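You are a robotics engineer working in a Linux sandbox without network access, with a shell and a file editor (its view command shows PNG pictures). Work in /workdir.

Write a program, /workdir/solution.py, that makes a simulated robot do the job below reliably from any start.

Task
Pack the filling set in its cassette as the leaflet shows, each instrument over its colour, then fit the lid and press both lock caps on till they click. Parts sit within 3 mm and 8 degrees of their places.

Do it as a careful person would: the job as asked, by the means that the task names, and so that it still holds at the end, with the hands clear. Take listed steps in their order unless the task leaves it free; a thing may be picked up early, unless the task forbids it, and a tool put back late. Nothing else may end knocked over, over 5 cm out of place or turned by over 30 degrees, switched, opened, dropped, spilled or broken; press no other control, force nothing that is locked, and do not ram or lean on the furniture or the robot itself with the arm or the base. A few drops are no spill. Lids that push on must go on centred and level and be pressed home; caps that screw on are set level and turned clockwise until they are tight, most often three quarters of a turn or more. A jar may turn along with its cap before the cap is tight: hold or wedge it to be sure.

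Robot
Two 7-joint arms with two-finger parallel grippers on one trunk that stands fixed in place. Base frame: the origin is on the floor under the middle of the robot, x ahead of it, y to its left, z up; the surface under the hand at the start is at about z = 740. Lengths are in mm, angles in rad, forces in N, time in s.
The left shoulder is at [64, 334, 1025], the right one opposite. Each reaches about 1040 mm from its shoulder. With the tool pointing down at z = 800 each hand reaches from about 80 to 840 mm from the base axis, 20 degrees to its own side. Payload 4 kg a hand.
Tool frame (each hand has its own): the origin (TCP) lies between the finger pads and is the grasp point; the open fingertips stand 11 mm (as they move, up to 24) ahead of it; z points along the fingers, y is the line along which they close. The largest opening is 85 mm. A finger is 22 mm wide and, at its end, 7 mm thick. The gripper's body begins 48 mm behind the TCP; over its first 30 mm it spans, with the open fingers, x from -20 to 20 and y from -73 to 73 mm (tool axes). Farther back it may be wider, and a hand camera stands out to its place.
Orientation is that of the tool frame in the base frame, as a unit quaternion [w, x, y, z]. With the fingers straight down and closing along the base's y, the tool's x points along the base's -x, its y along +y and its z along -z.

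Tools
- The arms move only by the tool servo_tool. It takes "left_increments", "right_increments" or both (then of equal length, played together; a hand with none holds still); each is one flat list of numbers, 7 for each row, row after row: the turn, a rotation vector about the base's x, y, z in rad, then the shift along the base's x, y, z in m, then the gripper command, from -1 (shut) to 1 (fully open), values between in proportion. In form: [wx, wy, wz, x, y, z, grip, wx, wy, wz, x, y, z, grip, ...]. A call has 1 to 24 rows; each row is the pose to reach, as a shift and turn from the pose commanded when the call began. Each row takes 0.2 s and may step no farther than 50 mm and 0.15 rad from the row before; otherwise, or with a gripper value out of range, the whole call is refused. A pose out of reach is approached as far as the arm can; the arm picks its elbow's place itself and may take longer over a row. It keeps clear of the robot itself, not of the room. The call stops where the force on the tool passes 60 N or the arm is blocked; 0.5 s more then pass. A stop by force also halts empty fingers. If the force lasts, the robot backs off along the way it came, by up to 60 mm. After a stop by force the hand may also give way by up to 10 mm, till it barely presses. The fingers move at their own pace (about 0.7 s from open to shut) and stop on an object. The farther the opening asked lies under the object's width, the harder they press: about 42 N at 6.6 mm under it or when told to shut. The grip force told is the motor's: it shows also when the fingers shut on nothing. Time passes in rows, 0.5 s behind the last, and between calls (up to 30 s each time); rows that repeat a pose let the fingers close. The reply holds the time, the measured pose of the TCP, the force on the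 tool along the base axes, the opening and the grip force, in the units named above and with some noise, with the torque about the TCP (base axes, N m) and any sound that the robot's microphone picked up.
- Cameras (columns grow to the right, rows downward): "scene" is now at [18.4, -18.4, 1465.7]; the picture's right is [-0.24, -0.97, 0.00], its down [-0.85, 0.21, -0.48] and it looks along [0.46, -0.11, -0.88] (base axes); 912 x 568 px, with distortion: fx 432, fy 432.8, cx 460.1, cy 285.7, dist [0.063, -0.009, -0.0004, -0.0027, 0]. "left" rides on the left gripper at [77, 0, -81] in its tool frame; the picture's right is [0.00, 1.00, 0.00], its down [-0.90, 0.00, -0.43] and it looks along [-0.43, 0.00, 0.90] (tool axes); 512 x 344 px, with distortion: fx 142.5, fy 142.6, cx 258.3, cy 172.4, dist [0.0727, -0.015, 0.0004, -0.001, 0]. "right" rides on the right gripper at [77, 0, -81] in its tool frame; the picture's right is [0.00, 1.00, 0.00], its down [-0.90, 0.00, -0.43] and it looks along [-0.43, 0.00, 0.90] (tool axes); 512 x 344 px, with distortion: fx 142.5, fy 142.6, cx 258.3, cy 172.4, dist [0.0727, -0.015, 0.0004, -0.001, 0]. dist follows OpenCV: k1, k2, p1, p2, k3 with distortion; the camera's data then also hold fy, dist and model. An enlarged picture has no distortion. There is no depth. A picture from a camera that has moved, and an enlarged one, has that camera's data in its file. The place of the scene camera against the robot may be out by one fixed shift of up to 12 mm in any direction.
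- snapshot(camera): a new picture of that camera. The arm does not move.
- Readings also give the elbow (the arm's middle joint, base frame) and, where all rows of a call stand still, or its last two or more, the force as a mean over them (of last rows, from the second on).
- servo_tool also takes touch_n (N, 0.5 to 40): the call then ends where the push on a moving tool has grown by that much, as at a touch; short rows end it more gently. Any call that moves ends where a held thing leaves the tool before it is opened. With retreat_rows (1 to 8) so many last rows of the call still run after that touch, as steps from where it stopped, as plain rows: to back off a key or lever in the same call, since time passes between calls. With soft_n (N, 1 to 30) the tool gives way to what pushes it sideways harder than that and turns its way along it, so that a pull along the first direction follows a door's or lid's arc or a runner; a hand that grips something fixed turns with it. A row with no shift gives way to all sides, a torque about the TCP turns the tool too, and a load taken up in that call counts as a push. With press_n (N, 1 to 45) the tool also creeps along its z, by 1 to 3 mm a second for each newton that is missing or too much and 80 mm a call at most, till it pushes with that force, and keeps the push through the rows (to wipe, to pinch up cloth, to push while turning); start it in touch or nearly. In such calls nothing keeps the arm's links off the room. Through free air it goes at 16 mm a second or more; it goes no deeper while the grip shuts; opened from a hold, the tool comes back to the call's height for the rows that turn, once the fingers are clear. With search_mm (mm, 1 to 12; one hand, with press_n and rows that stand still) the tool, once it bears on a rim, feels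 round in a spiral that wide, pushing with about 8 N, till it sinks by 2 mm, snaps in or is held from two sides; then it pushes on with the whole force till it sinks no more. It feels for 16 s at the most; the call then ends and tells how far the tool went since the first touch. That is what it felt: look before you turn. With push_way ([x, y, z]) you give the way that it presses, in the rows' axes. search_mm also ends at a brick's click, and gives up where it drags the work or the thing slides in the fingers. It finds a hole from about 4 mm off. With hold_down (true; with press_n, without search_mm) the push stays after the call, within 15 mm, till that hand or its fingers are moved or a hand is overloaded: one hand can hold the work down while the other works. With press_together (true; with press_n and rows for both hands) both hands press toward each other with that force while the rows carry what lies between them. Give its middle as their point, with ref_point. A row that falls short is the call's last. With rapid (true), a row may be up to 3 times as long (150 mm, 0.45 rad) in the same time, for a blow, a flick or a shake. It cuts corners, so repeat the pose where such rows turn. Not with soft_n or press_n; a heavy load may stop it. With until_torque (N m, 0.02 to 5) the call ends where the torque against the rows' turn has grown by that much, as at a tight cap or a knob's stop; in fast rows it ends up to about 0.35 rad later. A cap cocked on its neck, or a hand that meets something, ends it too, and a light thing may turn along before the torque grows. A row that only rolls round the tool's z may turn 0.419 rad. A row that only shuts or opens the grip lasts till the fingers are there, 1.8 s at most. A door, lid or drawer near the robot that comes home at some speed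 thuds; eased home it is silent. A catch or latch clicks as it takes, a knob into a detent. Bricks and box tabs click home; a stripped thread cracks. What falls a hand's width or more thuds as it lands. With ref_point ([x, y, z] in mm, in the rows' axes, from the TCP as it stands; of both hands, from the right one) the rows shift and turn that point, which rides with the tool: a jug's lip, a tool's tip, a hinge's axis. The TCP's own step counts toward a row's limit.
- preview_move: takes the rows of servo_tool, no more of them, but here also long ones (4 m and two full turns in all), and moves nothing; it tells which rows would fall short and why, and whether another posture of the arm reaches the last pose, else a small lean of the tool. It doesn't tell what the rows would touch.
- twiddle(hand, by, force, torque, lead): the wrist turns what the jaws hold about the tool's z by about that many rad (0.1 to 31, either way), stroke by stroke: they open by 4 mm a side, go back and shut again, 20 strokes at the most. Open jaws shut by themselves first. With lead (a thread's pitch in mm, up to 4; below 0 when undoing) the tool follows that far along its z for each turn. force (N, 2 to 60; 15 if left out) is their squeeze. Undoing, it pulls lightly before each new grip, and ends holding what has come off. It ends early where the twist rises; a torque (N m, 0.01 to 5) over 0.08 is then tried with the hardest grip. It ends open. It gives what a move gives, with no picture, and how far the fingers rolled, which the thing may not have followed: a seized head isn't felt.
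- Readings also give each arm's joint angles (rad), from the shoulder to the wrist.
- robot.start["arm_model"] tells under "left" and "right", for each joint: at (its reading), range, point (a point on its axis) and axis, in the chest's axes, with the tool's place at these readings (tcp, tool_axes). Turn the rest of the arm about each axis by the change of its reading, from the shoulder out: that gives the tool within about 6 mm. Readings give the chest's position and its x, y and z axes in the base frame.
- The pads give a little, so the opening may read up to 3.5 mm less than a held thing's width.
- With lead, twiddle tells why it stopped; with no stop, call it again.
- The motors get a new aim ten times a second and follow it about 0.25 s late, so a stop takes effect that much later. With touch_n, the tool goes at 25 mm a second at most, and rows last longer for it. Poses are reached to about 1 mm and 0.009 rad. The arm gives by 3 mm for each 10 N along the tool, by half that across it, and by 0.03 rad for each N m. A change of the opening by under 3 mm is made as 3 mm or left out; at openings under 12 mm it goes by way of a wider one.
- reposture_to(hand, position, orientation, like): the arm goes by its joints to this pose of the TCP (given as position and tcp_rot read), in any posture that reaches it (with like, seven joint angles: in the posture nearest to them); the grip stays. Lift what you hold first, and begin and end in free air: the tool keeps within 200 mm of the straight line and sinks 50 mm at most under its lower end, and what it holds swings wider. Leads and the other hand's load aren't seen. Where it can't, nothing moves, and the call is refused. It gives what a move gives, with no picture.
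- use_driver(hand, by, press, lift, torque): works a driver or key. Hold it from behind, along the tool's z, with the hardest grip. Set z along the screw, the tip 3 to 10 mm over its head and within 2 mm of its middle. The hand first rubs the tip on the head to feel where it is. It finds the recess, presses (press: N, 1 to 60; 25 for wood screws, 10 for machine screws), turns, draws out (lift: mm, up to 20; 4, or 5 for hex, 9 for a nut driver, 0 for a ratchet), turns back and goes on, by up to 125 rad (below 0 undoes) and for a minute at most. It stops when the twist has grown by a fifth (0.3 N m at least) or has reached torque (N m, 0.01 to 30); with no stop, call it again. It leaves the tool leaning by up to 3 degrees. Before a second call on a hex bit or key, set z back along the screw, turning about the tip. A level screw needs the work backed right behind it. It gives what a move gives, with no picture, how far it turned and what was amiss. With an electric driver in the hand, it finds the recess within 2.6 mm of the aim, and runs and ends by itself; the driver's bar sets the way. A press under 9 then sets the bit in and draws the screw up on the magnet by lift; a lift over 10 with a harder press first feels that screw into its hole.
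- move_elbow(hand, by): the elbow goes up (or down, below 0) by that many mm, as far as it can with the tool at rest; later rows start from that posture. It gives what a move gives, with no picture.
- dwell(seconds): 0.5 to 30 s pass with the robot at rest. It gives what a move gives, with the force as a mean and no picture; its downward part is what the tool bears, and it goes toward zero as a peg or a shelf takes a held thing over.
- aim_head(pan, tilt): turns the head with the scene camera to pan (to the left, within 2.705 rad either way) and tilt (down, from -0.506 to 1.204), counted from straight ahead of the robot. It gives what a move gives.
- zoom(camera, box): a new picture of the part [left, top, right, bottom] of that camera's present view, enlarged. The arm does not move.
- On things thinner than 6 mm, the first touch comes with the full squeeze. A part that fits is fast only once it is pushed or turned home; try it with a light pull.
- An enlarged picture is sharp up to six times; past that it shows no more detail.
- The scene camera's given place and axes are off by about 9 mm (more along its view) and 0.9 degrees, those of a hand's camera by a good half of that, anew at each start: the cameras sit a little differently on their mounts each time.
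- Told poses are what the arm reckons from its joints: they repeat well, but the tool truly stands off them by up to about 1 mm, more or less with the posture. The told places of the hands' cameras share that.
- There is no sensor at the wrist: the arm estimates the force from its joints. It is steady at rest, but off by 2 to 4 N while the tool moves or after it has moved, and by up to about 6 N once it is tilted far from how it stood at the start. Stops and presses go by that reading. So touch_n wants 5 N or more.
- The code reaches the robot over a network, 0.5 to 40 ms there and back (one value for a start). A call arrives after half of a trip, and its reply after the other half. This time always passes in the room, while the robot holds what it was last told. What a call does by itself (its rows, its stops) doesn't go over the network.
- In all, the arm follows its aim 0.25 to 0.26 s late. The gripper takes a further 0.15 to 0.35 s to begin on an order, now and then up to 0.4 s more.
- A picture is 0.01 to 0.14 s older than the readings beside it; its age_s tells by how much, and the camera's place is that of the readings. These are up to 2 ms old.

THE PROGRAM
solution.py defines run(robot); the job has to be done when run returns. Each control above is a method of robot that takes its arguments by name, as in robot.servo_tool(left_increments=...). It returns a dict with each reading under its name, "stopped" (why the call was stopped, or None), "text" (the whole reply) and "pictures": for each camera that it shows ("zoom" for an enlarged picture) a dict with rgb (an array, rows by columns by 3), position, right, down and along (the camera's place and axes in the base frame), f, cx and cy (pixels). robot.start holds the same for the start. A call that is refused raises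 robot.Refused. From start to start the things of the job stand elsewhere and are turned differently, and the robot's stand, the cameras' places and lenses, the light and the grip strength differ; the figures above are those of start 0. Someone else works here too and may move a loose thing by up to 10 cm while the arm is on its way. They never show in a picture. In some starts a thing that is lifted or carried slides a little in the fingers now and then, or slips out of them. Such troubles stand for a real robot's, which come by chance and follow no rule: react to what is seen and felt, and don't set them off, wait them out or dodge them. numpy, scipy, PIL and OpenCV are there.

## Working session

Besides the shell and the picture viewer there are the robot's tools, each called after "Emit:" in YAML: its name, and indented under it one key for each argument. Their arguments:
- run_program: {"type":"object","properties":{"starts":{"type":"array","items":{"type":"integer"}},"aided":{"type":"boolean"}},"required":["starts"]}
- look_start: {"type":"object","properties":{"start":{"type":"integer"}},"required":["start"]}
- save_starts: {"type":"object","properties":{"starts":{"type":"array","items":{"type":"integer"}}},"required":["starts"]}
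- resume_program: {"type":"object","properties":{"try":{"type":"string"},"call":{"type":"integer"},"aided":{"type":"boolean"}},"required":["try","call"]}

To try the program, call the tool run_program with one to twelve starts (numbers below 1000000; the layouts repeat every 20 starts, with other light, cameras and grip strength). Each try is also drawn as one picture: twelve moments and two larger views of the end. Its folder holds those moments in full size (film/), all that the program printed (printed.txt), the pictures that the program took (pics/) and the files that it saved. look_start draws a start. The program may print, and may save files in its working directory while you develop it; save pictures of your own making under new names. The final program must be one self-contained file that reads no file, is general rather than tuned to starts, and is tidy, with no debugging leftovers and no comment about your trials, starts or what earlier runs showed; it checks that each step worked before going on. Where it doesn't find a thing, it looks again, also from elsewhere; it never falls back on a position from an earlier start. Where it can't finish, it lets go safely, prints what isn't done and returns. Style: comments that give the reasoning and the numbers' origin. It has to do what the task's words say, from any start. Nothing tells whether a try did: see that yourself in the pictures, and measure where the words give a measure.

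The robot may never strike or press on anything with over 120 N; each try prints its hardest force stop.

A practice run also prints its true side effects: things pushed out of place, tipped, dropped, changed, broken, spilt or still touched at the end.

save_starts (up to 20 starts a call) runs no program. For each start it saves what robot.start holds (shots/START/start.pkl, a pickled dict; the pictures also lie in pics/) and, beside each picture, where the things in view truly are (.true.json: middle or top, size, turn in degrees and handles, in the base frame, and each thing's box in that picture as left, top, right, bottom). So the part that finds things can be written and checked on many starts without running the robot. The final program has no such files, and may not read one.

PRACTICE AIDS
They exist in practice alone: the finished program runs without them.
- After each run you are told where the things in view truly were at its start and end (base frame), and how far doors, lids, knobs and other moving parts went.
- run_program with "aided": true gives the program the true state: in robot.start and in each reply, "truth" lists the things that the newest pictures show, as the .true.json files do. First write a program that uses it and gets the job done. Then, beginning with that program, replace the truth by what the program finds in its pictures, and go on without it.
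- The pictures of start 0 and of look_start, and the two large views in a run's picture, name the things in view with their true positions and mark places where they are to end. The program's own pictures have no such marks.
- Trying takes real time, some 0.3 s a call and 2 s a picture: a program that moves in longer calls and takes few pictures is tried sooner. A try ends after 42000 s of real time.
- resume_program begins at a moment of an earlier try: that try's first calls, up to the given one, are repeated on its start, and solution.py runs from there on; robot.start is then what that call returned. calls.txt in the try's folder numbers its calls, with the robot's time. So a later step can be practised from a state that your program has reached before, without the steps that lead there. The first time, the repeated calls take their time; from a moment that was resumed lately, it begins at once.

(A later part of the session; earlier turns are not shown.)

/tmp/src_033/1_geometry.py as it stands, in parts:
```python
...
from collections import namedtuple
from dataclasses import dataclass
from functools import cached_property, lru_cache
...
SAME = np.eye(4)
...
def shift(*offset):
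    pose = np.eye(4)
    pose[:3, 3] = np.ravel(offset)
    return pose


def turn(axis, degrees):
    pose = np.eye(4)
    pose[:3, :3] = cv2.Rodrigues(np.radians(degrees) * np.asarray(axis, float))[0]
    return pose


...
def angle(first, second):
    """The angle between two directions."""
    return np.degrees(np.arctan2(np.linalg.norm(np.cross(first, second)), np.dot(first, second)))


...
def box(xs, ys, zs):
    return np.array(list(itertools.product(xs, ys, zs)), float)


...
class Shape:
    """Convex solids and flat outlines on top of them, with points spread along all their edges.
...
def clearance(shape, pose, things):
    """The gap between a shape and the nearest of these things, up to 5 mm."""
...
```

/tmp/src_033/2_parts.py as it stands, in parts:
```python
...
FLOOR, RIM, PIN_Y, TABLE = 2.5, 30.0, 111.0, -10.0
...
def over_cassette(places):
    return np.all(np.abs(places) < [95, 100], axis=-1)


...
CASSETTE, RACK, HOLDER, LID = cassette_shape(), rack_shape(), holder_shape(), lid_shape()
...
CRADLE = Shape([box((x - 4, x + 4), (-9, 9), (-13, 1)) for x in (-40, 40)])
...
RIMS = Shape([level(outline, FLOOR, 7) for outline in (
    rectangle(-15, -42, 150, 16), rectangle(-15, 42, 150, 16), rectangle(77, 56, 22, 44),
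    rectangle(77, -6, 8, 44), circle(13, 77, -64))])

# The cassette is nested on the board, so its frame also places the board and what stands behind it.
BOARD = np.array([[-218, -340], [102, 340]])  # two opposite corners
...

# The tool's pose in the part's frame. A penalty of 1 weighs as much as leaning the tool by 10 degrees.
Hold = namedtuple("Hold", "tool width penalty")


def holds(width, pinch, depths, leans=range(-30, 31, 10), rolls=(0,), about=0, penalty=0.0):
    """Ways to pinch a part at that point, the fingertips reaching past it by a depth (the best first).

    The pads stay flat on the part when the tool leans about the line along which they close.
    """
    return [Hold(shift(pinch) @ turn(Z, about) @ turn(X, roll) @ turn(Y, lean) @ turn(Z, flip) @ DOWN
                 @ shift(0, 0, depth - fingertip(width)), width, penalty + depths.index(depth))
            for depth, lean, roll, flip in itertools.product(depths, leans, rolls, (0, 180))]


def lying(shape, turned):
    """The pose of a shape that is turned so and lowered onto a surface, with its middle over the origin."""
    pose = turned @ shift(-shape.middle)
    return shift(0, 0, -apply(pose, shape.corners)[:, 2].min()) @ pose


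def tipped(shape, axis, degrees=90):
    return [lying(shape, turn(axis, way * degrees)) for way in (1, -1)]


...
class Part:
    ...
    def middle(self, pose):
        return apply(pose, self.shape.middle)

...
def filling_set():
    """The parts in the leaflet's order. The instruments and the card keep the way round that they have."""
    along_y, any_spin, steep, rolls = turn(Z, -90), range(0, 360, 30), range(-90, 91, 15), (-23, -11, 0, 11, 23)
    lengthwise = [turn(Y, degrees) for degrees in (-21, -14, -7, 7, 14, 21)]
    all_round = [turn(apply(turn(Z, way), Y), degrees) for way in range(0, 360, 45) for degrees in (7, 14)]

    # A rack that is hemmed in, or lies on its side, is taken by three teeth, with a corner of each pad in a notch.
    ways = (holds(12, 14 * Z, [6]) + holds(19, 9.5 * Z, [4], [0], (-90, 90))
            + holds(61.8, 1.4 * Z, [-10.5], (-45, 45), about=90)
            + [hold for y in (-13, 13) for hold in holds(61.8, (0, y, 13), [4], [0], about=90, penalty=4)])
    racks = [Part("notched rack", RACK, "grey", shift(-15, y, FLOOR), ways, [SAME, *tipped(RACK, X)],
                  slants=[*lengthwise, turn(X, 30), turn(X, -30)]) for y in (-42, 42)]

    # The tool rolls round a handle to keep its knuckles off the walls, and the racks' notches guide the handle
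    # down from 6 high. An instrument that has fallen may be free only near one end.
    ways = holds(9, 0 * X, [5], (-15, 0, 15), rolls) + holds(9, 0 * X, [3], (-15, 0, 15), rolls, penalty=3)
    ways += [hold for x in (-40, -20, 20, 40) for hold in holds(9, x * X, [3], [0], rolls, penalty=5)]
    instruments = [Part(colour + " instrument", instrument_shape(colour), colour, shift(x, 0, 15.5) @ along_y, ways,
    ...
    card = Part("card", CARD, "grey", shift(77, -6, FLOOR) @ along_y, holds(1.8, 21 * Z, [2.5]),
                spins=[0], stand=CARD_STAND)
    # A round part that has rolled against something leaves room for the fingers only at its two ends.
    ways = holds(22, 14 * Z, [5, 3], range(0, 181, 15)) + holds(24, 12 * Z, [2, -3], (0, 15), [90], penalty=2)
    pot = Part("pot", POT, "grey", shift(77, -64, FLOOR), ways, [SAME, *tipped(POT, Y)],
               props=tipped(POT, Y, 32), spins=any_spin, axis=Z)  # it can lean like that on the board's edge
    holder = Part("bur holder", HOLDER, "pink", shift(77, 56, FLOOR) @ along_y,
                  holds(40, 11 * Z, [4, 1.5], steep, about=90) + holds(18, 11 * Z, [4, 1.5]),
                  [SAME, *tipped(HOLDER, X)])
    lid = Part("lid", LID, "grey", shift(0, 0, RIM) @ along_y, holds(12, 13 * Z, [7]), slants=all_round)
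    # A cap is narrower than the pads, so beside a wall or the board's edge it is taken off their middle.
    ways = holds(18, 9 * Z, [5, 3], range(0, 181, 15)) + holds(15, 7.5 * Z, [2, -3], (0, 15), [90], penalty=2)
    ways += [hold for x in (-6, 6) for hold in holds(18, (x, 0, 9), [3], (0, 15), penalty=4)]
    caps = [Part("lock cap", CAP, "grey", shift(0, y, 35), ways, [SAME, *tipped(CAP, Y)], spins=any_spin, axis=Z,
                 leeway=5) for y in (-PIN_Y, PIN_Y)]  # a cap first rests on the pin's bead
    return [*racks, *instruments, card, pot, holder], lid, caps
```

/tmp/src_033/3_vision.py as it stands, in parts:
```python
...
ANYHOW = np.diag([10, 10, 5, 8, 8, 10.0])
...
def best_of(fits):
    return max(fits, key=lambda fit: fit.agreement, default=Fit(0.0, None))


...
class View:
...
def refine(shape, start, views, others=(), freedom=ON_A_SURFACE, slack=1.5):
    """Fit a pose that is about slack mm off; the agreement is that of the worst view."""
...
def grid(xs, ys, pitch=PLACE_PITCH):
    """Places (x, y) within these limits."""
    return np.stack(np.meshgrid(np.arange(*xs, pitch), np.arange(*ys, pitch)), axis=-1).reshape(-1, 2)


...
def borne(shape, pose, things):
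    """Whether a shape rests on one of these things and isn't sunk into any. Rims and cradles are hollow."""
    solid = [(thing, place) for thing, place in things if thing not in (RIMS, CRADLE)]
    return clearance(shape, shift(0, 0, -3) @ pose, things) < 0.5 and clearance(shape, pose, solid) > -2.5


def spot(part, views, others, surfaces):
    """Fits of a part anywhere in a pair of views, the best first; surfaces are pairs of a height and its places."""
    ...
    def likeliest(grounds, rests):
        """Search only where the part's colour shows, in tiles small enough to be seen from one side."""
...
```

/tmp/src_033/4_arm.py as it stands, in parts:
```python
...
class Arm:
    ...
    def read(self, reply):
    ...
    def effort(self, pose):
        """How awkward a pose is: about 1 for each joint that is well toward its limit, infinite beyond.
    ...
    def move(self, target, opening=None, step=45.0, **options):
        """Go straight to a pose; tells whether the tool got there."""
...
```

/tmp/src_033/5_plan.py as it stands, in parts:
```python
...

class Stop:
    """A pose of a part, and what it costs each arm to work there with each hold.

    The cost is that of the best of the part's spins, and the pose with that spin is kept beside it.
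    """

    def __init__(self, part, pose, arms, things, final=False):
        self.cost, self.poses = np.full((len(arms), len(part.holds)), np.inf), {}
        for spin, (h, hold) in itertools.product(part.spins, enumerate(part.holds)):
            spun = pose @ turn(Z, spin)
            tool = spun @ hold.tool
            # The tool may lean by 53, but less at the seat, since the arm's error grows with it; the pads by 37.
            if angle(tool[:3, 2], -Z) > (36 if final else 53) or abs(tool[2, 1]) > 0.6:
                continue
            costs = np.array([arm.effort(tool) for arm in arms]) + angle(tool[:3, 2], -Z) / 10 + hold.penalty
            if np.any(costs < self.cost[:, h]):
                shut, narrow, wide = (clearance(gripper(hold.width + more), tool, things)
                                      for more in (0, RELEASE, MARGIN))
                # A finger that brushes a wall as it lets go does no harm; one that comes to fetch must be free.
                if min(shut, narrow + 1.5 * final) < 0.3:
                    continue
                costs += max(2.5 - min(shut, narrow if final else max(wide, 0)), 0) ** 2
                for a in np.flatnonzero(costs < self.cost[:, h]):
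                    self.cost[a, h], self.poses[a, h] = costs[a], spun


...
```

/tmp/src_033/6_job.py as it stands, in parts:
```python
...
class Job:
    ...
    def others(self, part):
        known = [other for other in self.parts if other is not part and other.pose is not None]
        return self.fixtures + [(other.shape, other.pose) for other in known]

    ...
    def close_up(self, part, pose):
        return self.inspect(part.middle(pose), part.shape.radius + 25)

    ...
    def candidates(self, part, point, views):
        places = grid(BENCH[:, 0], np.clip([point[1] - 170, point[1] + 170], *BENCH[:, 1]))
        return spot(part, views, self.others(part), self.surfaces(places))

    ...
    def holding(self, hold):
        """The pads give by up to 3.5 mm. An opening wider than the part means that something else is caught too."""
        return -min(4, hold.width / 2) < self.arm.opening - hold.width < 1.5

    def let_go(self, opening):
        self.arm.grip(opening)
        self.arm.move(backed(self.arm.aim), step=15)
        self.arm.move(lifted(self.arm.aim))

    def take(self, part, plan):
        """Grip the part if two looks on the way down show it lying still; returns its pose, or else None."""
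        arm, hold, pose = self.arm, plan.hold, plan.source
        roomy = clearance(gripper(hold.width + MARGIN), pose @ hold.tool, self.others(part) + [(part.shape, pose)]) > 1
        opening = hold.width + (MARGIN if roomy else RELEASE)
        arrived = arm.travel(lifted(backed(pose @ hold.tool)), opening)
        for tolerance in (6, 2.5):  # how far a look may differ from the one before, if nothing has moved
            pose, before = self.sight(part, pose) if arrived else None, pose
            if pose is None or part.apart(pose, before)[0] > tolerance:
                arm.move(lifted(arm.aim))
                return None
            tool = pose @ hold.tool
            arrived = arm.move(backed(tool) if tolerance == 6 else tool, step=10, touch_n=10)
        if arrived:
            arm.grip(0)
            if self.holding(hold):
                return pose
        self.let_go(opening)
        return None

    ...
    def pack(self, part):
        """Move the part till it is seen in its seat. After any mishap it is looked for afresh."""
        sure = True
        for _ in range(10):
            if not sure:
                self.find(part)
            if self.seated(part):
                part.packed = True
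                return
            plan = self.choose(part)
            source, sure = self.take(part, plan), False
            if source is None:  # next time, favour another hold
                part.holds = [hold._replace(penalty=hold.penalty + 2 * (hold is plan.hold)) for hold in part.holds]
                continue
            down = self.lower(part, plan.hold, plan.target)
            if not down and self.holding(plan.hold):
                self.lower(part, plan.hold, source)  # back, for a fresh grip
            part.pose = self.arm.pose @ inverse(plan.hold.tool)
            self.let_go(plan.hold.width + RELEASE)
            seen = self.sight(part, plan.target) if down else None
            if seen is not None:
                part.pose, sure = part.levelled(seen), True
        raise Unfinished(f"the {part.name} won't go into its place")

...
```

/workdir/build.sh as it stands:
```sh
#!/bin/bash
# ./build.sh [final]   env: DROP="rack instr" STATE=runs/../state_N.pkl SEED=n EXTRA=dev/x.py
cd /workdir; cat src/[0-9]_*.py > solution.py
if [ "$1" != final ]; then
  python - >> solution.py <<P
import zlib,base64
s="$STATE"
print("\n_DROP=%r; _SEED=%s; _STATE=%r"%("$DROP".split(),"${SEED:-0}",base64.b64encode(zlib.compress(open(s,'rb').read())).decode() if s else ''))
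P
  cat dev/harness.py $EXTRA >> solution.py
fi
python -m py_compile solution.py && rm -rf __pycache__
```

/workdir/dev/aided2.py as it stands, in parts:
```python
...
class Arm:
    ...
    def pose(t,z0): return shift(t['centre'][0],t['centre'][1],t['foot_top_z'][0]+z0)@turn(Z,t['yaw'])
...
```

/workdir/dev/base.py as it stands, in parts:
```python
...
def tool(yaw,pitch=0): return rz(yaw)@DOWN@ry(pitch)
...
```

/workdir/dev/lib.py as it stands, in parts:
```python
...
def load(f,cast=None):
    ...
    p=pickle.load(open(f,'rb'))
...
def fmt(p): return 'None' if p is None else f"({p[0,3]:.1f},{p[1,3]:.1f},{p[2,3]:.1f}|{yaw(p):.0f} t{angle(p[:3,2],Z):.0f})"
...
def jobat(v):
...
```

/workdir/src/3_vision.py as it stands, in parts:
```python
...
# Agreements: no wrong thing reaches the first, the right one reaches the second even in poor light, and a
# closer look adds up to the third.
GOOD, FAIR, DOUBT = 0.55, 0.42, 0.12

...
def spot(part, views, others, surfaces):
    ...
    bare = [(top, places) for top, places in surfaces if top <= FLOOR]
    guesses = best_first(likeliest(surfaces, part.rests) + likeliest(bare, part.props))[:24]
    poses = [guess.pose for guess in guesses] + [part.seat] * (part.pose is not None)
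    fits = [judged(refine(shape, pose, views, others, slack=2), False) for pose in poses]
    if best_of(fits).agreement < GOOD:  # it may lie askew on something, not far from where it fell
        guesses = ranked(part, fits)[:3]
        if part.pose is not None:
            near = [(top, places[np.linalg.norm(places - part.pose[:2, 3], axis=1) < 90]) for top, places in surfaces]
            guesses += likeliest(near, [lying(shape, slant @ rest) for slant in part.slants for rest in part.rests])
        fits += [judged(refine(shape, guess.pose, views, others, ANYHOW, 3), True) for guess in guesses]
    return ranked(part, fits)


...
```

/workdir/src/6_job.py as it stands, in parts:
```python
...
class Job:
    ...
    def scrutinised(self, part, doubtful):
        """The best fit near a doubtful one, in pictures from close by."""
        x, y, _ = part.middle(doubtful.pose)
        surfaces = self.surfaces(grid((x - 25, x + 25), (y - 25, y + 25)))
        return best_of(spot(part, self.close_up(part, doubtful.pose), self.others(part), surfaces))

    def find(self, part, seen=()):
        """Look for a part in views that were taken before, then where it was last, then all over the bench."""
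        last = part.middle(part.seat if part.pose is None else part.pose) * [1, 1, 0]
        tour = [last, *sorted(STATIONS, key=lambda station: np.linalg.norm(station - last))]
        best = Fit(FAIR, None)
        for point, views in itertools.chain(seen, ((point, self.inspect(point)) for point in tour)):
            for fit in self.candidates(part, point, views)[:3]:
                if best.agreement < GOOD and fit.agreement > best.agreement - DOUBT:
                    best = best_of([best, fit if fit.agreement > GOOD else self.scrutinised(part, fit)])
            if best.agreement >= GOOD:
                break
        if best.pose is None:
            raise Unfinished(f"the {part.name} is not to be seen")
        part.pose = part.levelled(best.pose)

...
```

```bash
cd /workdir; cp -r src /tmp/src_034; python - <<'E'
import re
def sub(f,a,b,n=1):
    s=open(f).read(); assert s.count(a)==n,(f,a,s.count(a)); open(f,'w').write(s.replace(a,b))
P='src/2_parts.py'
sub(P,'''# The cassette is nested on the board''','''# A part that has been pushed into this space would lift the cassette by a tab.
UNDER_TABS = Shape([box((-12, 12), (side * 100, side * 122), (0, RIM - 3)) for side in (1, -1)])

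# The cassette is nested on the board''')
sub(P,'''# The tool's pose in the part's frame. A penalty of 1 weighs as much as leaning the tool by 10 degrees.
Hold = namedtuple("Hold", "tool width penalty")''','''# The tool's pose in the part's frame. A penalty of 1 weighs as much as leaning the tool by 10 degrees.
# In a hold that isn't firm the part may swivel, so it only serves to bring the part into the open.
Hold = namedtuple("Hold", "tool width penalty firm")''')
sub(P,"about=0, penalty=0.0):","about=0, penalty=0.0, firm=True):")
sub(P,"width, penalty + depths.index(depth))","width, penalty + depths.index(depth), firm)")
sub(P,"[0], about=90, penalty=4)])","[0], about=90, firm=False)])")
sub(P,"[3], (0, 15), penalty=4)]","[3], (0, 15), firm=False)]")
sub(P,'''                  [SAME, *tipped(HOLDER, X)])''','''                  [SAME, *tipped(HOLDER, X)], slants=[*lengthwise, *(turn(X, roll) for roll in (-45, -22, 22, 45))])''')
Q='src/5_plan.py'
sub(Q,'''            costs = np.array([arm.effort(tool) for arm in arms]) + angle(tool[:3, 2], -Z) / 10 + hold.penalty
''','''            costs = np.array([arm.effort(tool) for arm in arms]) + angle(tool[:3, 2], -Z) / 10 + hold.penalty
            costs += 0 if hold.firm else np.inf if final else 4
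''')
sub(Q,'''class Stop:''','''def way_out(part, pose, things):
    """The shortest slide that brings a part out from under the cassette's tabs, if it lies there."""
    def covered(slide):
        return clearance(part.shape, slide @ pose, [(UNDER_TABS, SAME)]) < 3

    if over_cassette(pose[:2, 3]) or not covered(SAME):
        return SAME
    slides = (shift(*step, 3) for step in sorted(grid((-40, 41), (-40, 41), 5), key=np.linalg.norm))
    return max((slide for slide in slides if not covered(slide)),
               key=lambda slide: min(clearance(part.shape, slide @ pose, things), 2))


class Stop:''')
J='src/6_job.py'
sub(J,'''            if self.holding(hold):
                return pose
        self.let_go(opening)''','''            slide = way_out(part, pose, self.others(part))
            if self.holding(hold) and (slide is SAME or arm.move(slide @ tool, step=5, touch_n=10)):
                return slide @ pose
        self.let_go(opening)''')
sub(J,'''            source, sure = self.take(part, plan), False
            if source is None:  # next time, favour another hold
                part.holds = [hold._replace(penalty=hold.penalty + 2 * (hold is plan.hold)) for hold in part.holds]
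                continue
''','''            # If this hold fails, another one is to be favoured next time.
            part.holds = [hold._replace(penalty=hold.penalty + 2 * (hold is plan.hold)) for hold in part.holds]
            source, sure = self.take(part, plan), False
            if source is None:
                continue
''')
E
export OMP_NUM_THREADS=1; python dev/t_find.py runs/034_start165 10 65 67 73
```

```text
65 24s ['0.36(-35.2,-12.1,25.5|-92 t128)', '0.18(-33.8,6.1,20.0|85 t0)', '0.15(-70.4,-7.6,11.5|90 t90)'] []
67 61s ['0.70(-35.9,-12.2,25.3|-90 t137)', '0.24(-35.9,-0.1,24.9|-90 t137)', '0.19(-33.9,7.2,20.0|94 t0)'] []
73 65s ['0.71(-35.9,-12.2,25.5|-90 t137)', '0.24(-27.5,-0.3,29.0|87 t90)', '0.00(-59.6,12.1,20.0|90 t0)'] []
```

View /tmp/a.png

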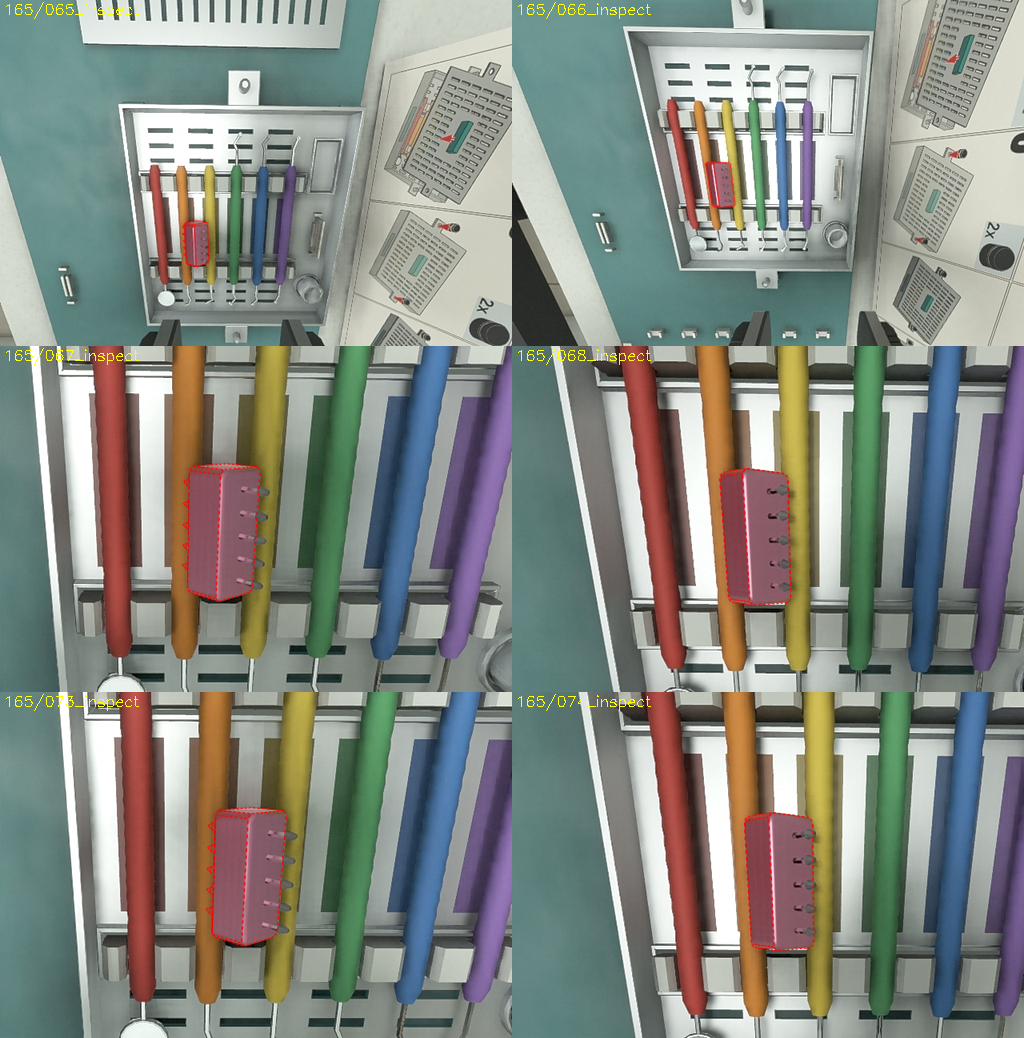

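```bash
cd /workdir; cat > /tmp/a.py <<'E'
exec(open('/workdir/dev/lib.py').read())
for n in (65,67,73):
    V=[load(f'runs/034_start165/{m:03d}_*.pkl') for m in (n,n+1)]; j=jobat(V[0]); j.begun=True; p=j.parts[10]; O=j.others(p)
    for roll in (43,-43,137,-137):
        pose=shift(-38.5,-12.2,21)@turn(Z,-90)@turn(X,roll)@shift(-p.shape.middle)
        f=refine(p.shape,pose,V,O,ANYHOW,3)
        print(n,roll,f'{f.agreement:.2f}',fmt(f.pose),p.middle(f.pose),f.pose[:3,2],borne(p.shape,f.pose,O),round(clearance(p.shape,f.pose,[o for o in O if o[0] not in (RIMS,CRADLE)]),1))
E
OMP_NUM_THREADS=1 python /tmp/a.py
```

```text
65 43 0.38 (-37.1,-12.2,16.9|-89 t29) [-40.53 -12.08  23.03] [-0.49  0.02  0.87] True -1.1
65 -43 0.45 (-45.1,-12.0,18.8|-90 t48) [-39.84 -11.97  23.42] [ 0.75 -0.    0.66] True 0.9
65 137 0.61 (-35.2,-12.1,25.6|88 t128) [-40.72 -12.25  21.32] [-0.79 -0.03 -0.62] False -4.2
65 -137 0.60 (-43.8,-11.9,28.4|90 t148) [-40.08 -12.01  22.43] [ 0.53 -0.01 -0.85] True -0.8
67 43 0.35 (-36.3,-12.1,15.8|-90 t39) [-40.73 -12.17  21.21] [-0.63 -0.    0.78] True -2.1
67 -43 0.67 (-44.6,-12.1,16.1|-90 t42) [-39.93 -12.1   21.37] [0.66 0.   0.75] True -0.0
67 137 0.78 (-35.6,-12.1,24.5|90 t131) [-40.83 -12.15  19.84] [-0.75 -0.   -0.66] True -2.2
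67 -137 0.60 (-43.9,-12.2,26.4|90 t147) [-40.04 -12.14  20.5 ] [ 0.55  0.01 -0.84] True -1.7
73 43 0.36 (-36.5,-12.1,16.2|-91 t36) [-40.63 -12.23  21.84] [-0.59 -0.02  0.81] True -1.7
73 -43 0.69 (-44.6,-12.2,16.4|-90 t42) [-39.91 -12.15  21.57] [0.67 0.   0.75] True 0.2
73 137 0.80 (-35.5,-12.2,24.8|90 t131) [-40.76 -12.15  20.22] [-0.75  0.   -0.66] False -2.5
73 -137 0.60 (-43.4,-12.3,26.7|89 t151) [-39.99 -12.17  20.61] [ 0.49  0.01 -0.87] True -1.6
```

```bash
cd /workdir; cat > /tmp/sub.py <<'E'
def sub(f,a,b,n=1):
    f={'G':'1_geometry','P':'2_parts','V':'3_vision','A':'4_arm','Q':'5_plan','J':'6_job'}[f]; f=f'/workdir/src/{f}.py'
    s=open(f).read(); assert s.count(a)==n,(f,a,s.count(a)); open(f,'w').write(s.replace(a,b))
E
python - <<'E'
exec(open('/tmp/sub.py').read())
sub('P',"slants=[*lengthwise, *(turn(X, roll) for roll in (-45, -22, 22, 45))])","slants=[*lengthwise, turn(X, 45), turn(X, -45)])")
sub('V','''            guesses += likeliest(near, [lying(shape, slant @ rest) for slant in part.slants for rest in part.rests])
''','''            turns = [slant @ rest for slant in part.slants for rest in part.rests]
            # Turned nearly upside down, a shape hides its finer details, and would fit too easily.
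            guesses += likeliest(near, [lying(shape, turned) for turned in turns if turned[2, 2] > -0.6])
''')
E
export OMP_NUM_THREADS=1; python dev/t_find.py runs/034_start165 10 65 67 73; cat dev/t_moved.py
```

```text
65 21s ['0.30(-34.5,-11.7,20.0|90 t0)', '0.21(-36.6,-12.5,7.0|90 t0)', '0.18(-33.8,6.1,20.0|85 t0)'] []
67 53s ['0.57(-44.6,-12.1,16.1|90 t42)', '0.21(-33.6,1.5,20.0|91 t0)', '0.06(-56.0,15.0,11.5|92 t90)'] []
73 59s ['0.59(-44.6,-12.1,16.4|90 t42)', '0.24(-27.5,-0.3,29.0|87 t90)', '0.00(-59.6,12.1,20.0|90 t0)'] []
import sys; sys.argv,args=sys.argv[:1],sys.argv[1:]
__name__='x'; exec(open('/workdir/dev/t_plan.py').read())
rng=np.random.default_rng(int(args[0])); stat=defaultdict(lambda:[0,0]); t0=time.time(); gap=float(args[2])
while time.time()-t0<float(args[1]):
    s=int(rng.integers(20)); j=scene(s)
    for p in j.parts:
        if p.stand is None:
            things=j.others(p)
            for k in range(200):
                a=rng.uniform(0,6.3); d=rng.uniform(30,100); m=p.middle(p.pose)
                base=p.pose if p.shape is not POT or p.pose[2,2]>.99 else shift(*m[:2],0)@p.rests[1]
                m=p.middle(base)
                P=shift(m[0]+d*np.cos(a),m[1]+d*np.sin(a),0)@turn(Z,rng.uniform(-180,180) if p.axis is Z else rng.uniform(-30,30))@shift(-m[0],-m[1],0)@base
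                c=p.middle(P); on=np.all((c[:2]>BOARD[0]+3)&(c[:2]<BOARD[1]-3))
                if not on: P=shift(0,0,TABLE)@P
                if c[0]<BENCH[0,0]+10 or over_cassette(c[:2]): continue
                solid=[t for t in things if t[0] is not FURNITURE]
                if clearance(p.shape,shift(0,0,.3)@P,things)>0 and clearance(p.shape,P,solid)>gap: break
            else: p.pose=p.seat; continue
            P=p.levelled(P); st=Stop(p,P,j.arms,things); stat[p.name][0]+=1
            if not st.poses: stat[p.name][1]+=1; print(s,p.name,fmt(P),round(clearance(p.shape,P,solid),1),flush=True)
        p.pose=p.seat
print(dict(stat))
```

```bash
cd /workdir; python - <<'E'
exec(open('/tmp/sub.py').read())
sub('V','''# closer look adds up to the third.
GOOD, FAIR, DOUBT = 0.55, 0.42, 0.12''','''# closer look adds up to the third. The likeliest of the three best fits is allowed more.
GOOD, FAIR, DOUBTS = 0.55, 0.42, (0.2, 0.12, 0.12)''')
sub('J','''            for fit in self.candidates(part, point, views)[:3]:
                if best.agreement < GOOD and fit.agreement > best.agreement - DOUBT:''','''            for fit, doubt in zip(self.candidates(part, point, views), DOUBTS):
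                if best.agreement < GOOD and fit.agreement > best.agreement - doubt:''')
sub('J','''        return best_of(spot(part, self.close_up(part, doubtful.pose), self.others(part), surfaces))''','''        views = self.close_up(part, doubtful.pose)
        return best_of(spot(replace(part, pose=doubtful.pose), views, self.others(part), surfaces))''')
sub('G','from dataclasses import dataclass','from dataclasses import dataclass, replace')
E
head -30 src/1_geometry.py; ls runs/034_start160/state_4* runs/034_start165/state_5* runs/034_start166/state_1?? runs/034_start166/state_1??.pkl 2>/dev/null; STATE=runs/034_start160/state_443.pkl ./build.sh
```

```text
"""Pack the filling set in its cassette, fit the lid and press on both lock caps.

Every part has a small model made of convex solids. The hand cameras find a part by the edges of its
model, and the same solids tell the planner where the fingers have room.

Lengths are in mm and angles in degrees. Poses are 4 x 4 matrices in the cassette's frame: its origin is
on the board under the cassette's middle, x points away from the robot and z up. Each arm keeps its own
measure of that frame, so that the errors of its joints cancel between what it sees and what it does.
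"""
import itertools
from collections import namedtuple
from dataclasses import dataclass, replace
from functools import cached_property, lru_cache

import cv2
import numpy as np
from scipy.spatial import ConvexHull, KDTree
from scipy.spatial.transform import Rotation

X, Y, Z = np.eye(3)
SAME = np.eye(4)


# ---------------------------------------------------------------- poses

def shift(*offset):
    pose = np.eye(4)
    pose[:3, 3] = np.ravel(offset)
    return pose

runs/034_start160/state_401.pkl
runs/034_start160/state_431.pkl
runs/034_start160/state_443.pkl
runs/034_start160/state_465.pkl
runs/034_start165/state_505.pkl
runs/034_start166/state_138.pkl
runs/034_start166/state_147.pkl
```

Emit:
resume_program:
  try: "034_start160"
  call: 443

```text
start 160: the program ran to its end; ended at 679 s after 134 calls; force stops 0; side effects: none; picture: runs/035_start160/film.png
truly, at the start (base frame, mm): small bur holder middle [341.0, -150.0, 762.0], turned -90.0 degrees; small steel pot middle [257.0, -253.0, 762.0], turned -164.0 degrees; indicator card middle [291.0, -150.0, 762.0], turned -90.0 degrees; notched rack middle [338.0, -30.0, 759.0], turned 0.0 degrees; notched rack middle [288.0, -30.0, 759.0], turned 0.0 degrees; red handled mirror middle [361.0, -341.0, 763.0], turned -90.0 degrees; orange handled probe middle [451.0, -340.0, 763.0], turned -90.0 degrees; yellow handled probe middle [540.0, -340.0, 763.0], turned -90.0 degrees; green handled excavator middle [316.0, -327.0, 763.0], turned -90.0 degrees; blue handled plugger middle [496.0, -327.0, 763.0], turned -90.0 degrees; purple handled burnisher middle [406.0, -327.0, 763.0], turned -90.0 degrees; slotted steel lid middle [449.0, 153.0, 760.0], turned 0.0 degrees;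 lock cap middle [288.0, 185.0, 757.0], turned -90.0 degrees; lock cap middle [289.0, 149.0, 757.0], turned 113.0 degrees; work board middle [416.0, -85.0, 751.0], turned -90.0 degrees; filling set cassette middle [474.0, -85.0, 771.0], turned -90.0 degrees
truly, at the end (base frame, mm): small bur holder middle [552.0, -29.0, 765.0], turned -90.0 degrees; small steel pot middle [551.0, -149.0, 765.0], turned -14.0 degrees; notched rack middle [459.0, -126.0, 762.0], turned -90.0 degrees; notched rack middle [459.0, -42.0, 762.0], turned -90.0 degrees; red handled mirror middle [399.0, -99.0, 766.0], turned -90.0 degrees; orange handled probe middle [423.0, -98.0, 766.0], turned -90.0 degrees; yellow handled probe middle [446.0, -97.0, 766.0], turned -90.0 degrees; green handled excavator middle [471.0, -85.0, 766.0], turned -90.0 degrees; blue handled plugger middle [495.0, -86.0, 766.0], turned -90.0 degrees; purple handled burnisher middle [519.0, -85.0, 766.0], turned -90.0 degrees; slotted steel lid middle [474.0, -85.0, 790.0], turned -90.0 degrees; lock cap middle [474.0, -196.0, 791.0], turned 3.0 degrees; lock cap middle [474.0, 26.0, 791.0], turned 143.0 degrees; orange t-shirt middle [725.0, 320.0, 779.0], its own corners (two of the hem, then the upper outer ends) [[644.0, 325.0, 746.0], [720.0, 343.0, 745.0], [741.0, 222.0, 745.0], [664.0, 393.0, 747.0]], the middle of its top edge [817.0, 267.0, 746.0], 17% lying open; linen tub middle [716.0, 310.0, 782.0], turned -90.0 degrees; filling set cassette middle [474.0, -85.0, 771.0], turned -90.0 degrees
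The set is packed and locked.
```

```bash
cd /workdir; sed -n 1,14p runs/035_start160/log.txt | cut -c1-150; STATE=runs/034_start165/state_505.pkl ./build.sh
```

```text
[ 447  540.7] inspect [0. 0. 0.] () left
[ 447  540.7] checked
[ 448  540.7] plan lid left (-48.1,205.4,0.0|-0.7 t0) (0.0,0.0,30.0|-90.0 t0) w 12 lean 0 0
[ 451  545.5]    follow #3 0.94 (-48.1,205.4,0.0|-0.7 t0) -> (-49.4,205.7,0.0|-0.7 t0)
[ 453  547.6]    follow #4 0.93 (-49.4,205.7,0.0|-0.7 t0) -> (-49.3,205.8,0.0|-0.6 t0)
[ 455  551.0]    grip 0 11.9 27.1
[ 460  558.4]      inhand 0.87 [-1.3, -0.4, -0.6, -0.1, 0.0, -0.1] slid 0.87 [-1.3, -0.4, -0.6, -0.1, 0.0, -0.1]
[ 460  558.4]      held (-0.6,0.2,59.8|-89.8 t0) [-0.6  0.2 61.3] 11.9 []
[ 464  562.3]    feel 10.92 off [0.59 0.51] lag 2.92 F [-1.1, 3.7, 3.3] w 11.9
[ 468  566.0]    feel 11.52 off [ 0.58 -0.  ] lag 1.52 F [-0.4, 2.2, -0.6] w 11.9
[ 473  570.4]    feel 11.02 off [-0.11  0.62] lag 3.02 F [-0.9, 3.7, 2.5] w 11.9
[ 477  574.1]    feel 12.22 off [0.27 0.01] lag 2.22 F [-0.8, 0.8, 0.7] w 11.9
[ 487  582.1]    feel 0.32 off [-0.11 -0.18] lag 2.32 F [-1.0, 1.3, 1.1] w 11.9
[ 489  584.4]    grip 15.5 15.7 0.1
```

Emit:
resume_program:
  try: "034_start165"
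  call: 505

```text
start 165: the program ran to its end; ended at 925 s after 237 calls; force stops 0; side effects: none; picture: runs/036_start165/film.png
truly, at the start (base frame, mm): small bur holder middle [391.0, -50.0, 762.0], turned -90.0 degrees; small steel pot middle [510.0, -137.0, 762.0], turned -26.0 degrees; indicator card middle [341.0, -50.0, 762.0], turned -90.0 degrees; notched rack middle [388.0, 70.0, 759.0], turned 0.0 degrees; notched rack middle [329.0, 59.0, 759.0], turned 10.0 degrees; red handled mirror middle [411.0, -241.0, 763.0], turned -90.0 degrees; orange handled probe middle [501.0, -240.0, 763.0], turned -90.0 degrees; yellow handled probe middle [590.0, -239.0, 763.0], turned -90.0 degrees; green handled excavator middle [366.0, -227.0, 763.0], turned -90.0 degrees; blue handled plugger middle [546.0, -227.0, 763.0], turned -90.0 degrees; purple handled burnisher middle [456.0, -227.0, 763.0], turned -90.0 degrees; slotted steel lid middle [499.0, 253.0, 760.0], turned 0.0 degrees; lock cap middle [327.0, 255.0, 757.0], turned -105.0 degrees; lock cap middle [338.0, 215.0, 757.0], turned -90.0 degrees; filling set cassette middle [524.0, 15.0, 771.0], turned -90.0 degrees; work board middle [466.0, 15.0, 751.0], turned -90.0 degrees
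truly, at the end (base frame, mm): small bur holder middle [601.0, 72.0, 765.0], turned -90.0 degrees; small steel pot middle [601.0, -48.0, 765.0], turned -56.0 degrees; indicator card middle [601.0, 9.0, 765.0], turned -90.0 degrees; notched rack middle [509.0, -26.0, 762.0], turned -90.0 degrees; notched rack middle [508.0, 58.0, 762.0], turned -90.0 degrees; red handled mirror middle [449.0, 1.0, 766.0], turned -90.0 degrees; orange handled probe middle [472.0, 2.0, 766.0], turned -90.0 degrees; yellow handled probe middle [496.0, 3.0, 766.0], turned -90.0 degrees; green handled excavator middle [521.0, 16.0, 766.0], turned -90.0 degrees; blue handled plugger middle [544.0, 15.0, 766.0], turned -90.0 degrees; purple handled burnisher middle [569.0, 16.0, 766.0], turned -90.0 degrees; slotted steel lid middle [524.0, 16.0, 790.0], turned -90.0 degrees; lock cap middle [524.0, 127.0, 791.0], turned -64.0 degrees; lock cap middle [524.0, -95.0, 791.0], turned -31.0 degrees; orange t-shirt middle [775.0, 420.0, 779.0], its own corners (two of the hem, then the upper outer ends) [[694.0, 425.0, 746.0], [770.0, 443.0, 745.0], [791.0, 322.0, 745.0], [714.0, 493.0, 747.0]], the middle of its top edge [867.0, 368.0, 746.0], 17% lying open; linen tub middle [766.0, 410.0, 782.0], turned -90.0 degrees
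The set is packed and locked.
```

```bash
cd /workdir; sed -n 1,40p runs/036_start165/log.txt | cut -c1-170; STATE=runs/034_start166/state_147.pkl ./build.sh; cat dev/x_stop.py
```

```text
[ 506    0.0] plan bur holder right (-133.4,-64.8,0.0|90.0 t0) (77.0,56.0,2.5|90.0 t0) w 40 lean 0 0
[ 508  599.8]    follow #1 0.75 (-133.4,-64.8,0.0|90.0 t0) -> (-134.1,-65.4,0.0|89.6 t0)
[ 510  602.0]    follow #2 0.79 (-134.1,-65.4,0.0|89.6 t0) -> (-134.0,-65.4,0.0|89.8 t0)
[ 512  605.9]    grip 0 40.0 24.3
[ 514  609.0]    ! servo_tool stopped in row 5 (right hand): the held thing left the tool; the commanded pose is now the measured one ['stopped in row 5 (right hand): the
[ 514  609.0]    MOVE FAILED [-59.31 -35.25  -0.54] [-0.23  0.34 -0.37] [0.904, 0.93, 0.559, 1.161, -0.476, 1.18, -0.351]
[ 514  609.0] LOWER FAILED bur holder 0.0
[ 515  610.5]    grip 43.5 44.0 0.1
[ 522  618.3] inspect [17.55 20.66  0.  ] () right
[ 526  643.5] inspect [-34.36 -11.04  27.  ] (np.float64(47.80350850198276),) right
[ 526  643.5]    spot #6 bur holder ['0.57(-45.2,-10.9,17.5|89.8 t45)', '0.23(-55.3,-5.1,29.0|93.0 t90)']
[ 526  643.5] FIND bur holder (-45.2,-10.9,17.5|89.8 t45) []
[ 529  677.3] plan bur holder left (-45.2,-10.9,17.5|89.8 t45) (72.0,-150.0,0.0|-0.0 t0) w 40 lean 0 45
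[ 532  680.7]    follow #7 0.73 (-45.2,-10.9,17.5|89.8 t45) -> (-45.7,-11.2,17.5|90.2 t45)
[ 534  682.2]    follow #8 0.72 (-45.7,-11.2,17.5|90.2 t45) -> (-45.8,-11.1,17.5|90.2 t45)
[ 536  686.2]    grip 0 40.0 25.2
[ 549  701.6]    feel 0.26 off [-0.02 -0.11] lag 2.26 F [0.2, 0.6, 2.5] w 40.0
[ 551  703.6]    grip 43.5 44.0 0.0
[ 554  706.0]    follow #9 0.73 (72.0,-150.0,0.0|-0.0 t0) -> (72.2,-149.0,0.0|0.1 t0)
[ 555  706.0] plan bur holder left (72.2,-149.0,0.0|-179.9 t0) (77.0,56.0,2.5|-90.0 t0) w 40 lean 0 0
[ 558  713.2]    follow #10 0.62 (72.2,-149.0,0.0|-179.9 t0) -> (73.7,-148.6,0.0|-179.6 t0)
[ 560  715.4]    follow #11 0.67 (73.7,-148.6,0.0|-179.6 t0) -> (73.7,-148.4,0.0|-179.3 t0)
[ 562  719.2]    grip 0 40.0 24.2
[ 566  724.7]      inhand 0.64 [0.6, 0.2, 0.1, 0.2, -0.0, -0.0] slid 0.66 [1.7, 0.1, -1.3, 0.7, 1.3, 0.2]
[ 566  724.7]    follow #12 0.73 (0.0,0.0,0.0|-0.0 t0) -> (-0.9,-0.4,0.0|0.2 t0)
[ 567  726.2]      held (76.5,56.4,59.9|-90.5 t0) [76.5 56.4 66.9] 40.0 []
[ 576  734.6]    feel 0.51 off [-0.54  0.01] lag 2.51 F [-1.1, -1.6, 2.6] w 40.0
[ 578  737.0]    grip 43.5 44.0 0.0
[ 581  739.4]    follow #13 0.66 (77.0,56.0,2.5|-90.0 t0) -> (77.1,56.4,2.5|-90.9 t0)
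[ 581  739.4] packed bur holder (77.1,56.4,2.5|-90.9 t0)
[ 587  746.7] inspect [0. 0. 0.] () left
[ 594  756.6] inspect [ 77.  -64.   16.6] (np.float64(42.06135435222376),) right
[ 598  759.9] inspect [77.  56.   9.5] (np.float64(47.80350850198276),) right
[ 598  759.9] checked
[ 601  764.2] plan lid left (-24.5,238.6,0.0|-0.0 t0) (0.0,0.0,30.0|-90.0 t0) w 12 lean 0 0
[ 603  765.9]    follow #20 0.84 (-24.5,238.6,0.0|-0.0 t0) -> (-23.2,238.2,0.0|-0.2 t0)
[ 605  768.0]    follow #21 0.83 (-23.2,238.2,0.0|-0.2 t0) -> (-23.1,238.2,0.0|-0.2 t0)
[ 607  771.3]    grip 0 12.1 24.9
[ 608  772.6]    ! servo_tool stopped in row 5 (left hand): the held thing left the tool; the commanded pose is now the measured one ['stopped in row 5 (left hand): the h
[ 608  772.6]    MOVE FAILED [-0.13 -0.21  0.51] [ 0.08 -0.2   0.16] [0.197, 0.572, 0.04, 1.808, -0.03, 0.759, -0.148]

_pack3 = Job.pack
def _p3(j, part):
    if _STOP in part.name: raise Unfinished('stop')
    _pack3(j, part)
Job.pack = _p3
```

```bash
cd /workdir; echo '_STOP="instr"' > /tmp/st.py; STATE=runs/034_start166/state_147.pkl EXTRA="/tmp/st.py dev/x_stop.py" ./build.sh
```

```text
(no output)
```

Emit:
resume_program:
  try: "034_start166"
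  call: 147

```text
start 166: the program ran to its end; ended at 276 s after 52 calls; force stops 0; side effects: none; picture: runs/037_start166/film.png
truly, at the start (base frame, mm): small bur holder middle [391.0, -50.0, 762.0], turned -90.0 degrees; small steel pot middle [318.0, -170.0, 762.0], turned 2.0 degrees; indicator card middle [341.0, -50.0, 762.0], turned -90.0 degrees; notched rack middle [388.0, 70.0, 759.0], turned 0.0 degrees; notched rack middle [338.0, 70.0, 759.0], turned 0.0 degrees; red handled mirror middle [411.0, -241.0, 763.0], turned -90.0 degrees; orange handled probe middle [501.0, -240.0, 763.0], turned -90.0 degrees; yellow handled probe middle [590.0, -239.0, 763.0], turned -90.0 degrees; green handled excavator middle [366.0, -227.0, 763.0], turned -90.0 degrees; blue handled plugger middle [546.0, -227.0, 763.0], turned -90.0 degrees; purple handled burnisher middle [456.0, -227.0, 763.0], turned -90.0 degrees; slotted steel lid middle [499.0, 253.0, 760.0], turned 0.0 degrees; lock cap middle [353.0, 223.0, 757.0], turned 4.0 degrees; lock cap middle [340.0, 172.0, 757.0], turned -148.0 degrees; filling set cassette middle [524.0, 15.0, 771.0], turned -90.0 degrees; work board middle [466.0, 15.0, 751.0], turned -90.0 degrees
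truly, at the end (base frame, mm): small bur holder middle [391.0, -50.0, 762.0], turned -90.0 degrees; small steel pot middle [318.0, -170.0, 762.0], turned 2.0 degrees; indicator card middle [341.0, -50.0, 762.0], turned -90.0 degrees; notched rack middle [509.0, -27.0, 762.0], turned -90.0 degrees; notched rack middle [509.0, 57.0, 762.0], turned 90.0 degrees; red handled mirror middle [411.0, -241.0, 763.0], turned -90.0 degrees; orange handled probe middle [501.0, -240.0, 763.0], turned -90.0 degrees; yellow handled probe middle [590.0, -239.0, 763.0], turned -90.0 degrees; green handled excavator middle [366.0, -227.0, 763.0], turned -90.0 degrees; blue handled plugger middle [546.0, -226.0, 763.0], turned -90.0 degrees; purple handled burnisher middle [456.0, -227.0, 763.0], turned -90.0 degrees; slotted steel lid middle [499.0, 253.0, 760.0], turned 0.0 degrees; lock cap middle [353.0, 223.0, 757.0], turned 4.0 degrees; lock cap middle [340.0, 172.0, 757.0], turned -148.0 degrees; orange t-shirt middle [775.0, 420.0, 779.0], its own corners (two of the hem, then the upper outer ends) [[694.0, 425.0, 746.0], [770.0, 443.0, 745.0], [791.0, 322.0, 745.0], [714.0, 493.0, 747.0]], the middle of its top edge [867.0, 368.0, 746.0], 17% lying open; linen tub middle [766.0, 410.0, 782.0], turned -90.0 degrees
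Stopped: stop
Not done: red instrument, orange instrument, yellow instrument, green instrument, blue instrument, purple instrument, card, pot, bur holder, lid, lock cap, lock cap
```

```bash
cd /workdir; cut -c1-170 runs/037_start166/log.txt | head -40
```

```text
[ 148    0.0] plan notched rack right (-114.7,52.9,0.0|95.1 t0) (12.0,-150.0,0.0|180.0 t0) w 61.8 lean 0 0
[ 151  219.1]    follow #1 0.77 (-114.7,52.9,0.0|95.1 t0) -> (-114.6,52.3,0.0|95.2 t0)
[ 153  221.5]    follow #2 0.74 (-114.6,52.3,0.0|95.2 t0) -> (-114.8,52.2,0.0|95.2 t0)
[ 155  225.4]    grip 0 59.2 43.6
[ 165  237.7]    feel 3.59 off [ 0.38 -0.2 ] lag 1.59 F [2.2, 1.3, 3.6] w 59.2
[ 167  240.4]    grip 65.3 65.2 0.0
[ 170  242.9]    follow #3 0.74 (12.0,-150.0,0.0|180.0 t0) -> (14.6,-152.1,0.0|-179.5 t0)
[ 171  242.9] plan notched rack right (14.6,-152.1,0.0|0.5 t0) (-15.0,42.0,2.5|-0.0 t0) w 12 lean 0 0
[ 174  247.4]    follow #4 0.76 (14.6,-152.1,0.0|0.5 t0) -> (13.7,-152.5,0.0|0.4 t0)
[ 176  249.6]    follow #5 0.71 (13.7,-152.5,0.0|0.4 t0) -> (13.4,-152.6,0.0|0.3 t0)
[ 178  253.2]    grip 0 11.6 43.2
[ 181  256.8]      inhand 0.57 [0.6, 0.4, 0.1, 0.4, -0.1, -0.2] slid 0.59 [1.0, 0.5, -0.4, 0.8, 0.5, -0.3]
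[ 181  256.8]    follow #6 0.74 (0.0,0.0,0.0|-0.0 t0) -> (0.4,-0.9,0.0|-0.1 t0)
[ 182  258.3]      held (-14.9,42.0,60.1|-0.0 t0) [-14.9  42.   64.1] 11.6 []
[ 191  266.8]    feel 0.17 off [0.12 0.49] lag 2.17 F [1.5, -0.5, 2.0] w 11.6
[ 193  269.0]    grip 15.5 15.3 0.0
[ 196  271.5]    follow #7 0.65 (-15.0,42.0,2.5|-0.0 t0) -> (-15.2,42.0,2.5|-0.5 t0)
[ 196  271.5] packed notched rack (-15.2,42.0,2.5|-0.5 t0)
[ 199  276.3] end 278s
```

```bash
cd /workdir; ./build.sh; cp -r src /tmp/src_038; cat dev/summary.sh; df -h /workdir | tail -1; du -sh runs
```

```text
#!/bin/bash
# one line per notable event
for d in "$@"; do echo "== $d $(tail -1 $d/log.txt | cut -c1-40) feels: $(awk '/ plan /{if(n)printf "%s%d ",nm,n; nm=substr($0,index($0,"plan")+5,2); n=0} / feel /{if(nm!="")n++} END{printf "%s%d",nm,n}' $d/log.txt)"
grep -E "FAIL|FIND|UNFIN|pressed False|   ! " $d/log.txt | grep -v "heard: snap" | cut -c1-${W:-150} | head -${N:-8}; done
/dev/vda        252G  6.3G   75G   8% /
4.8G	runs
```

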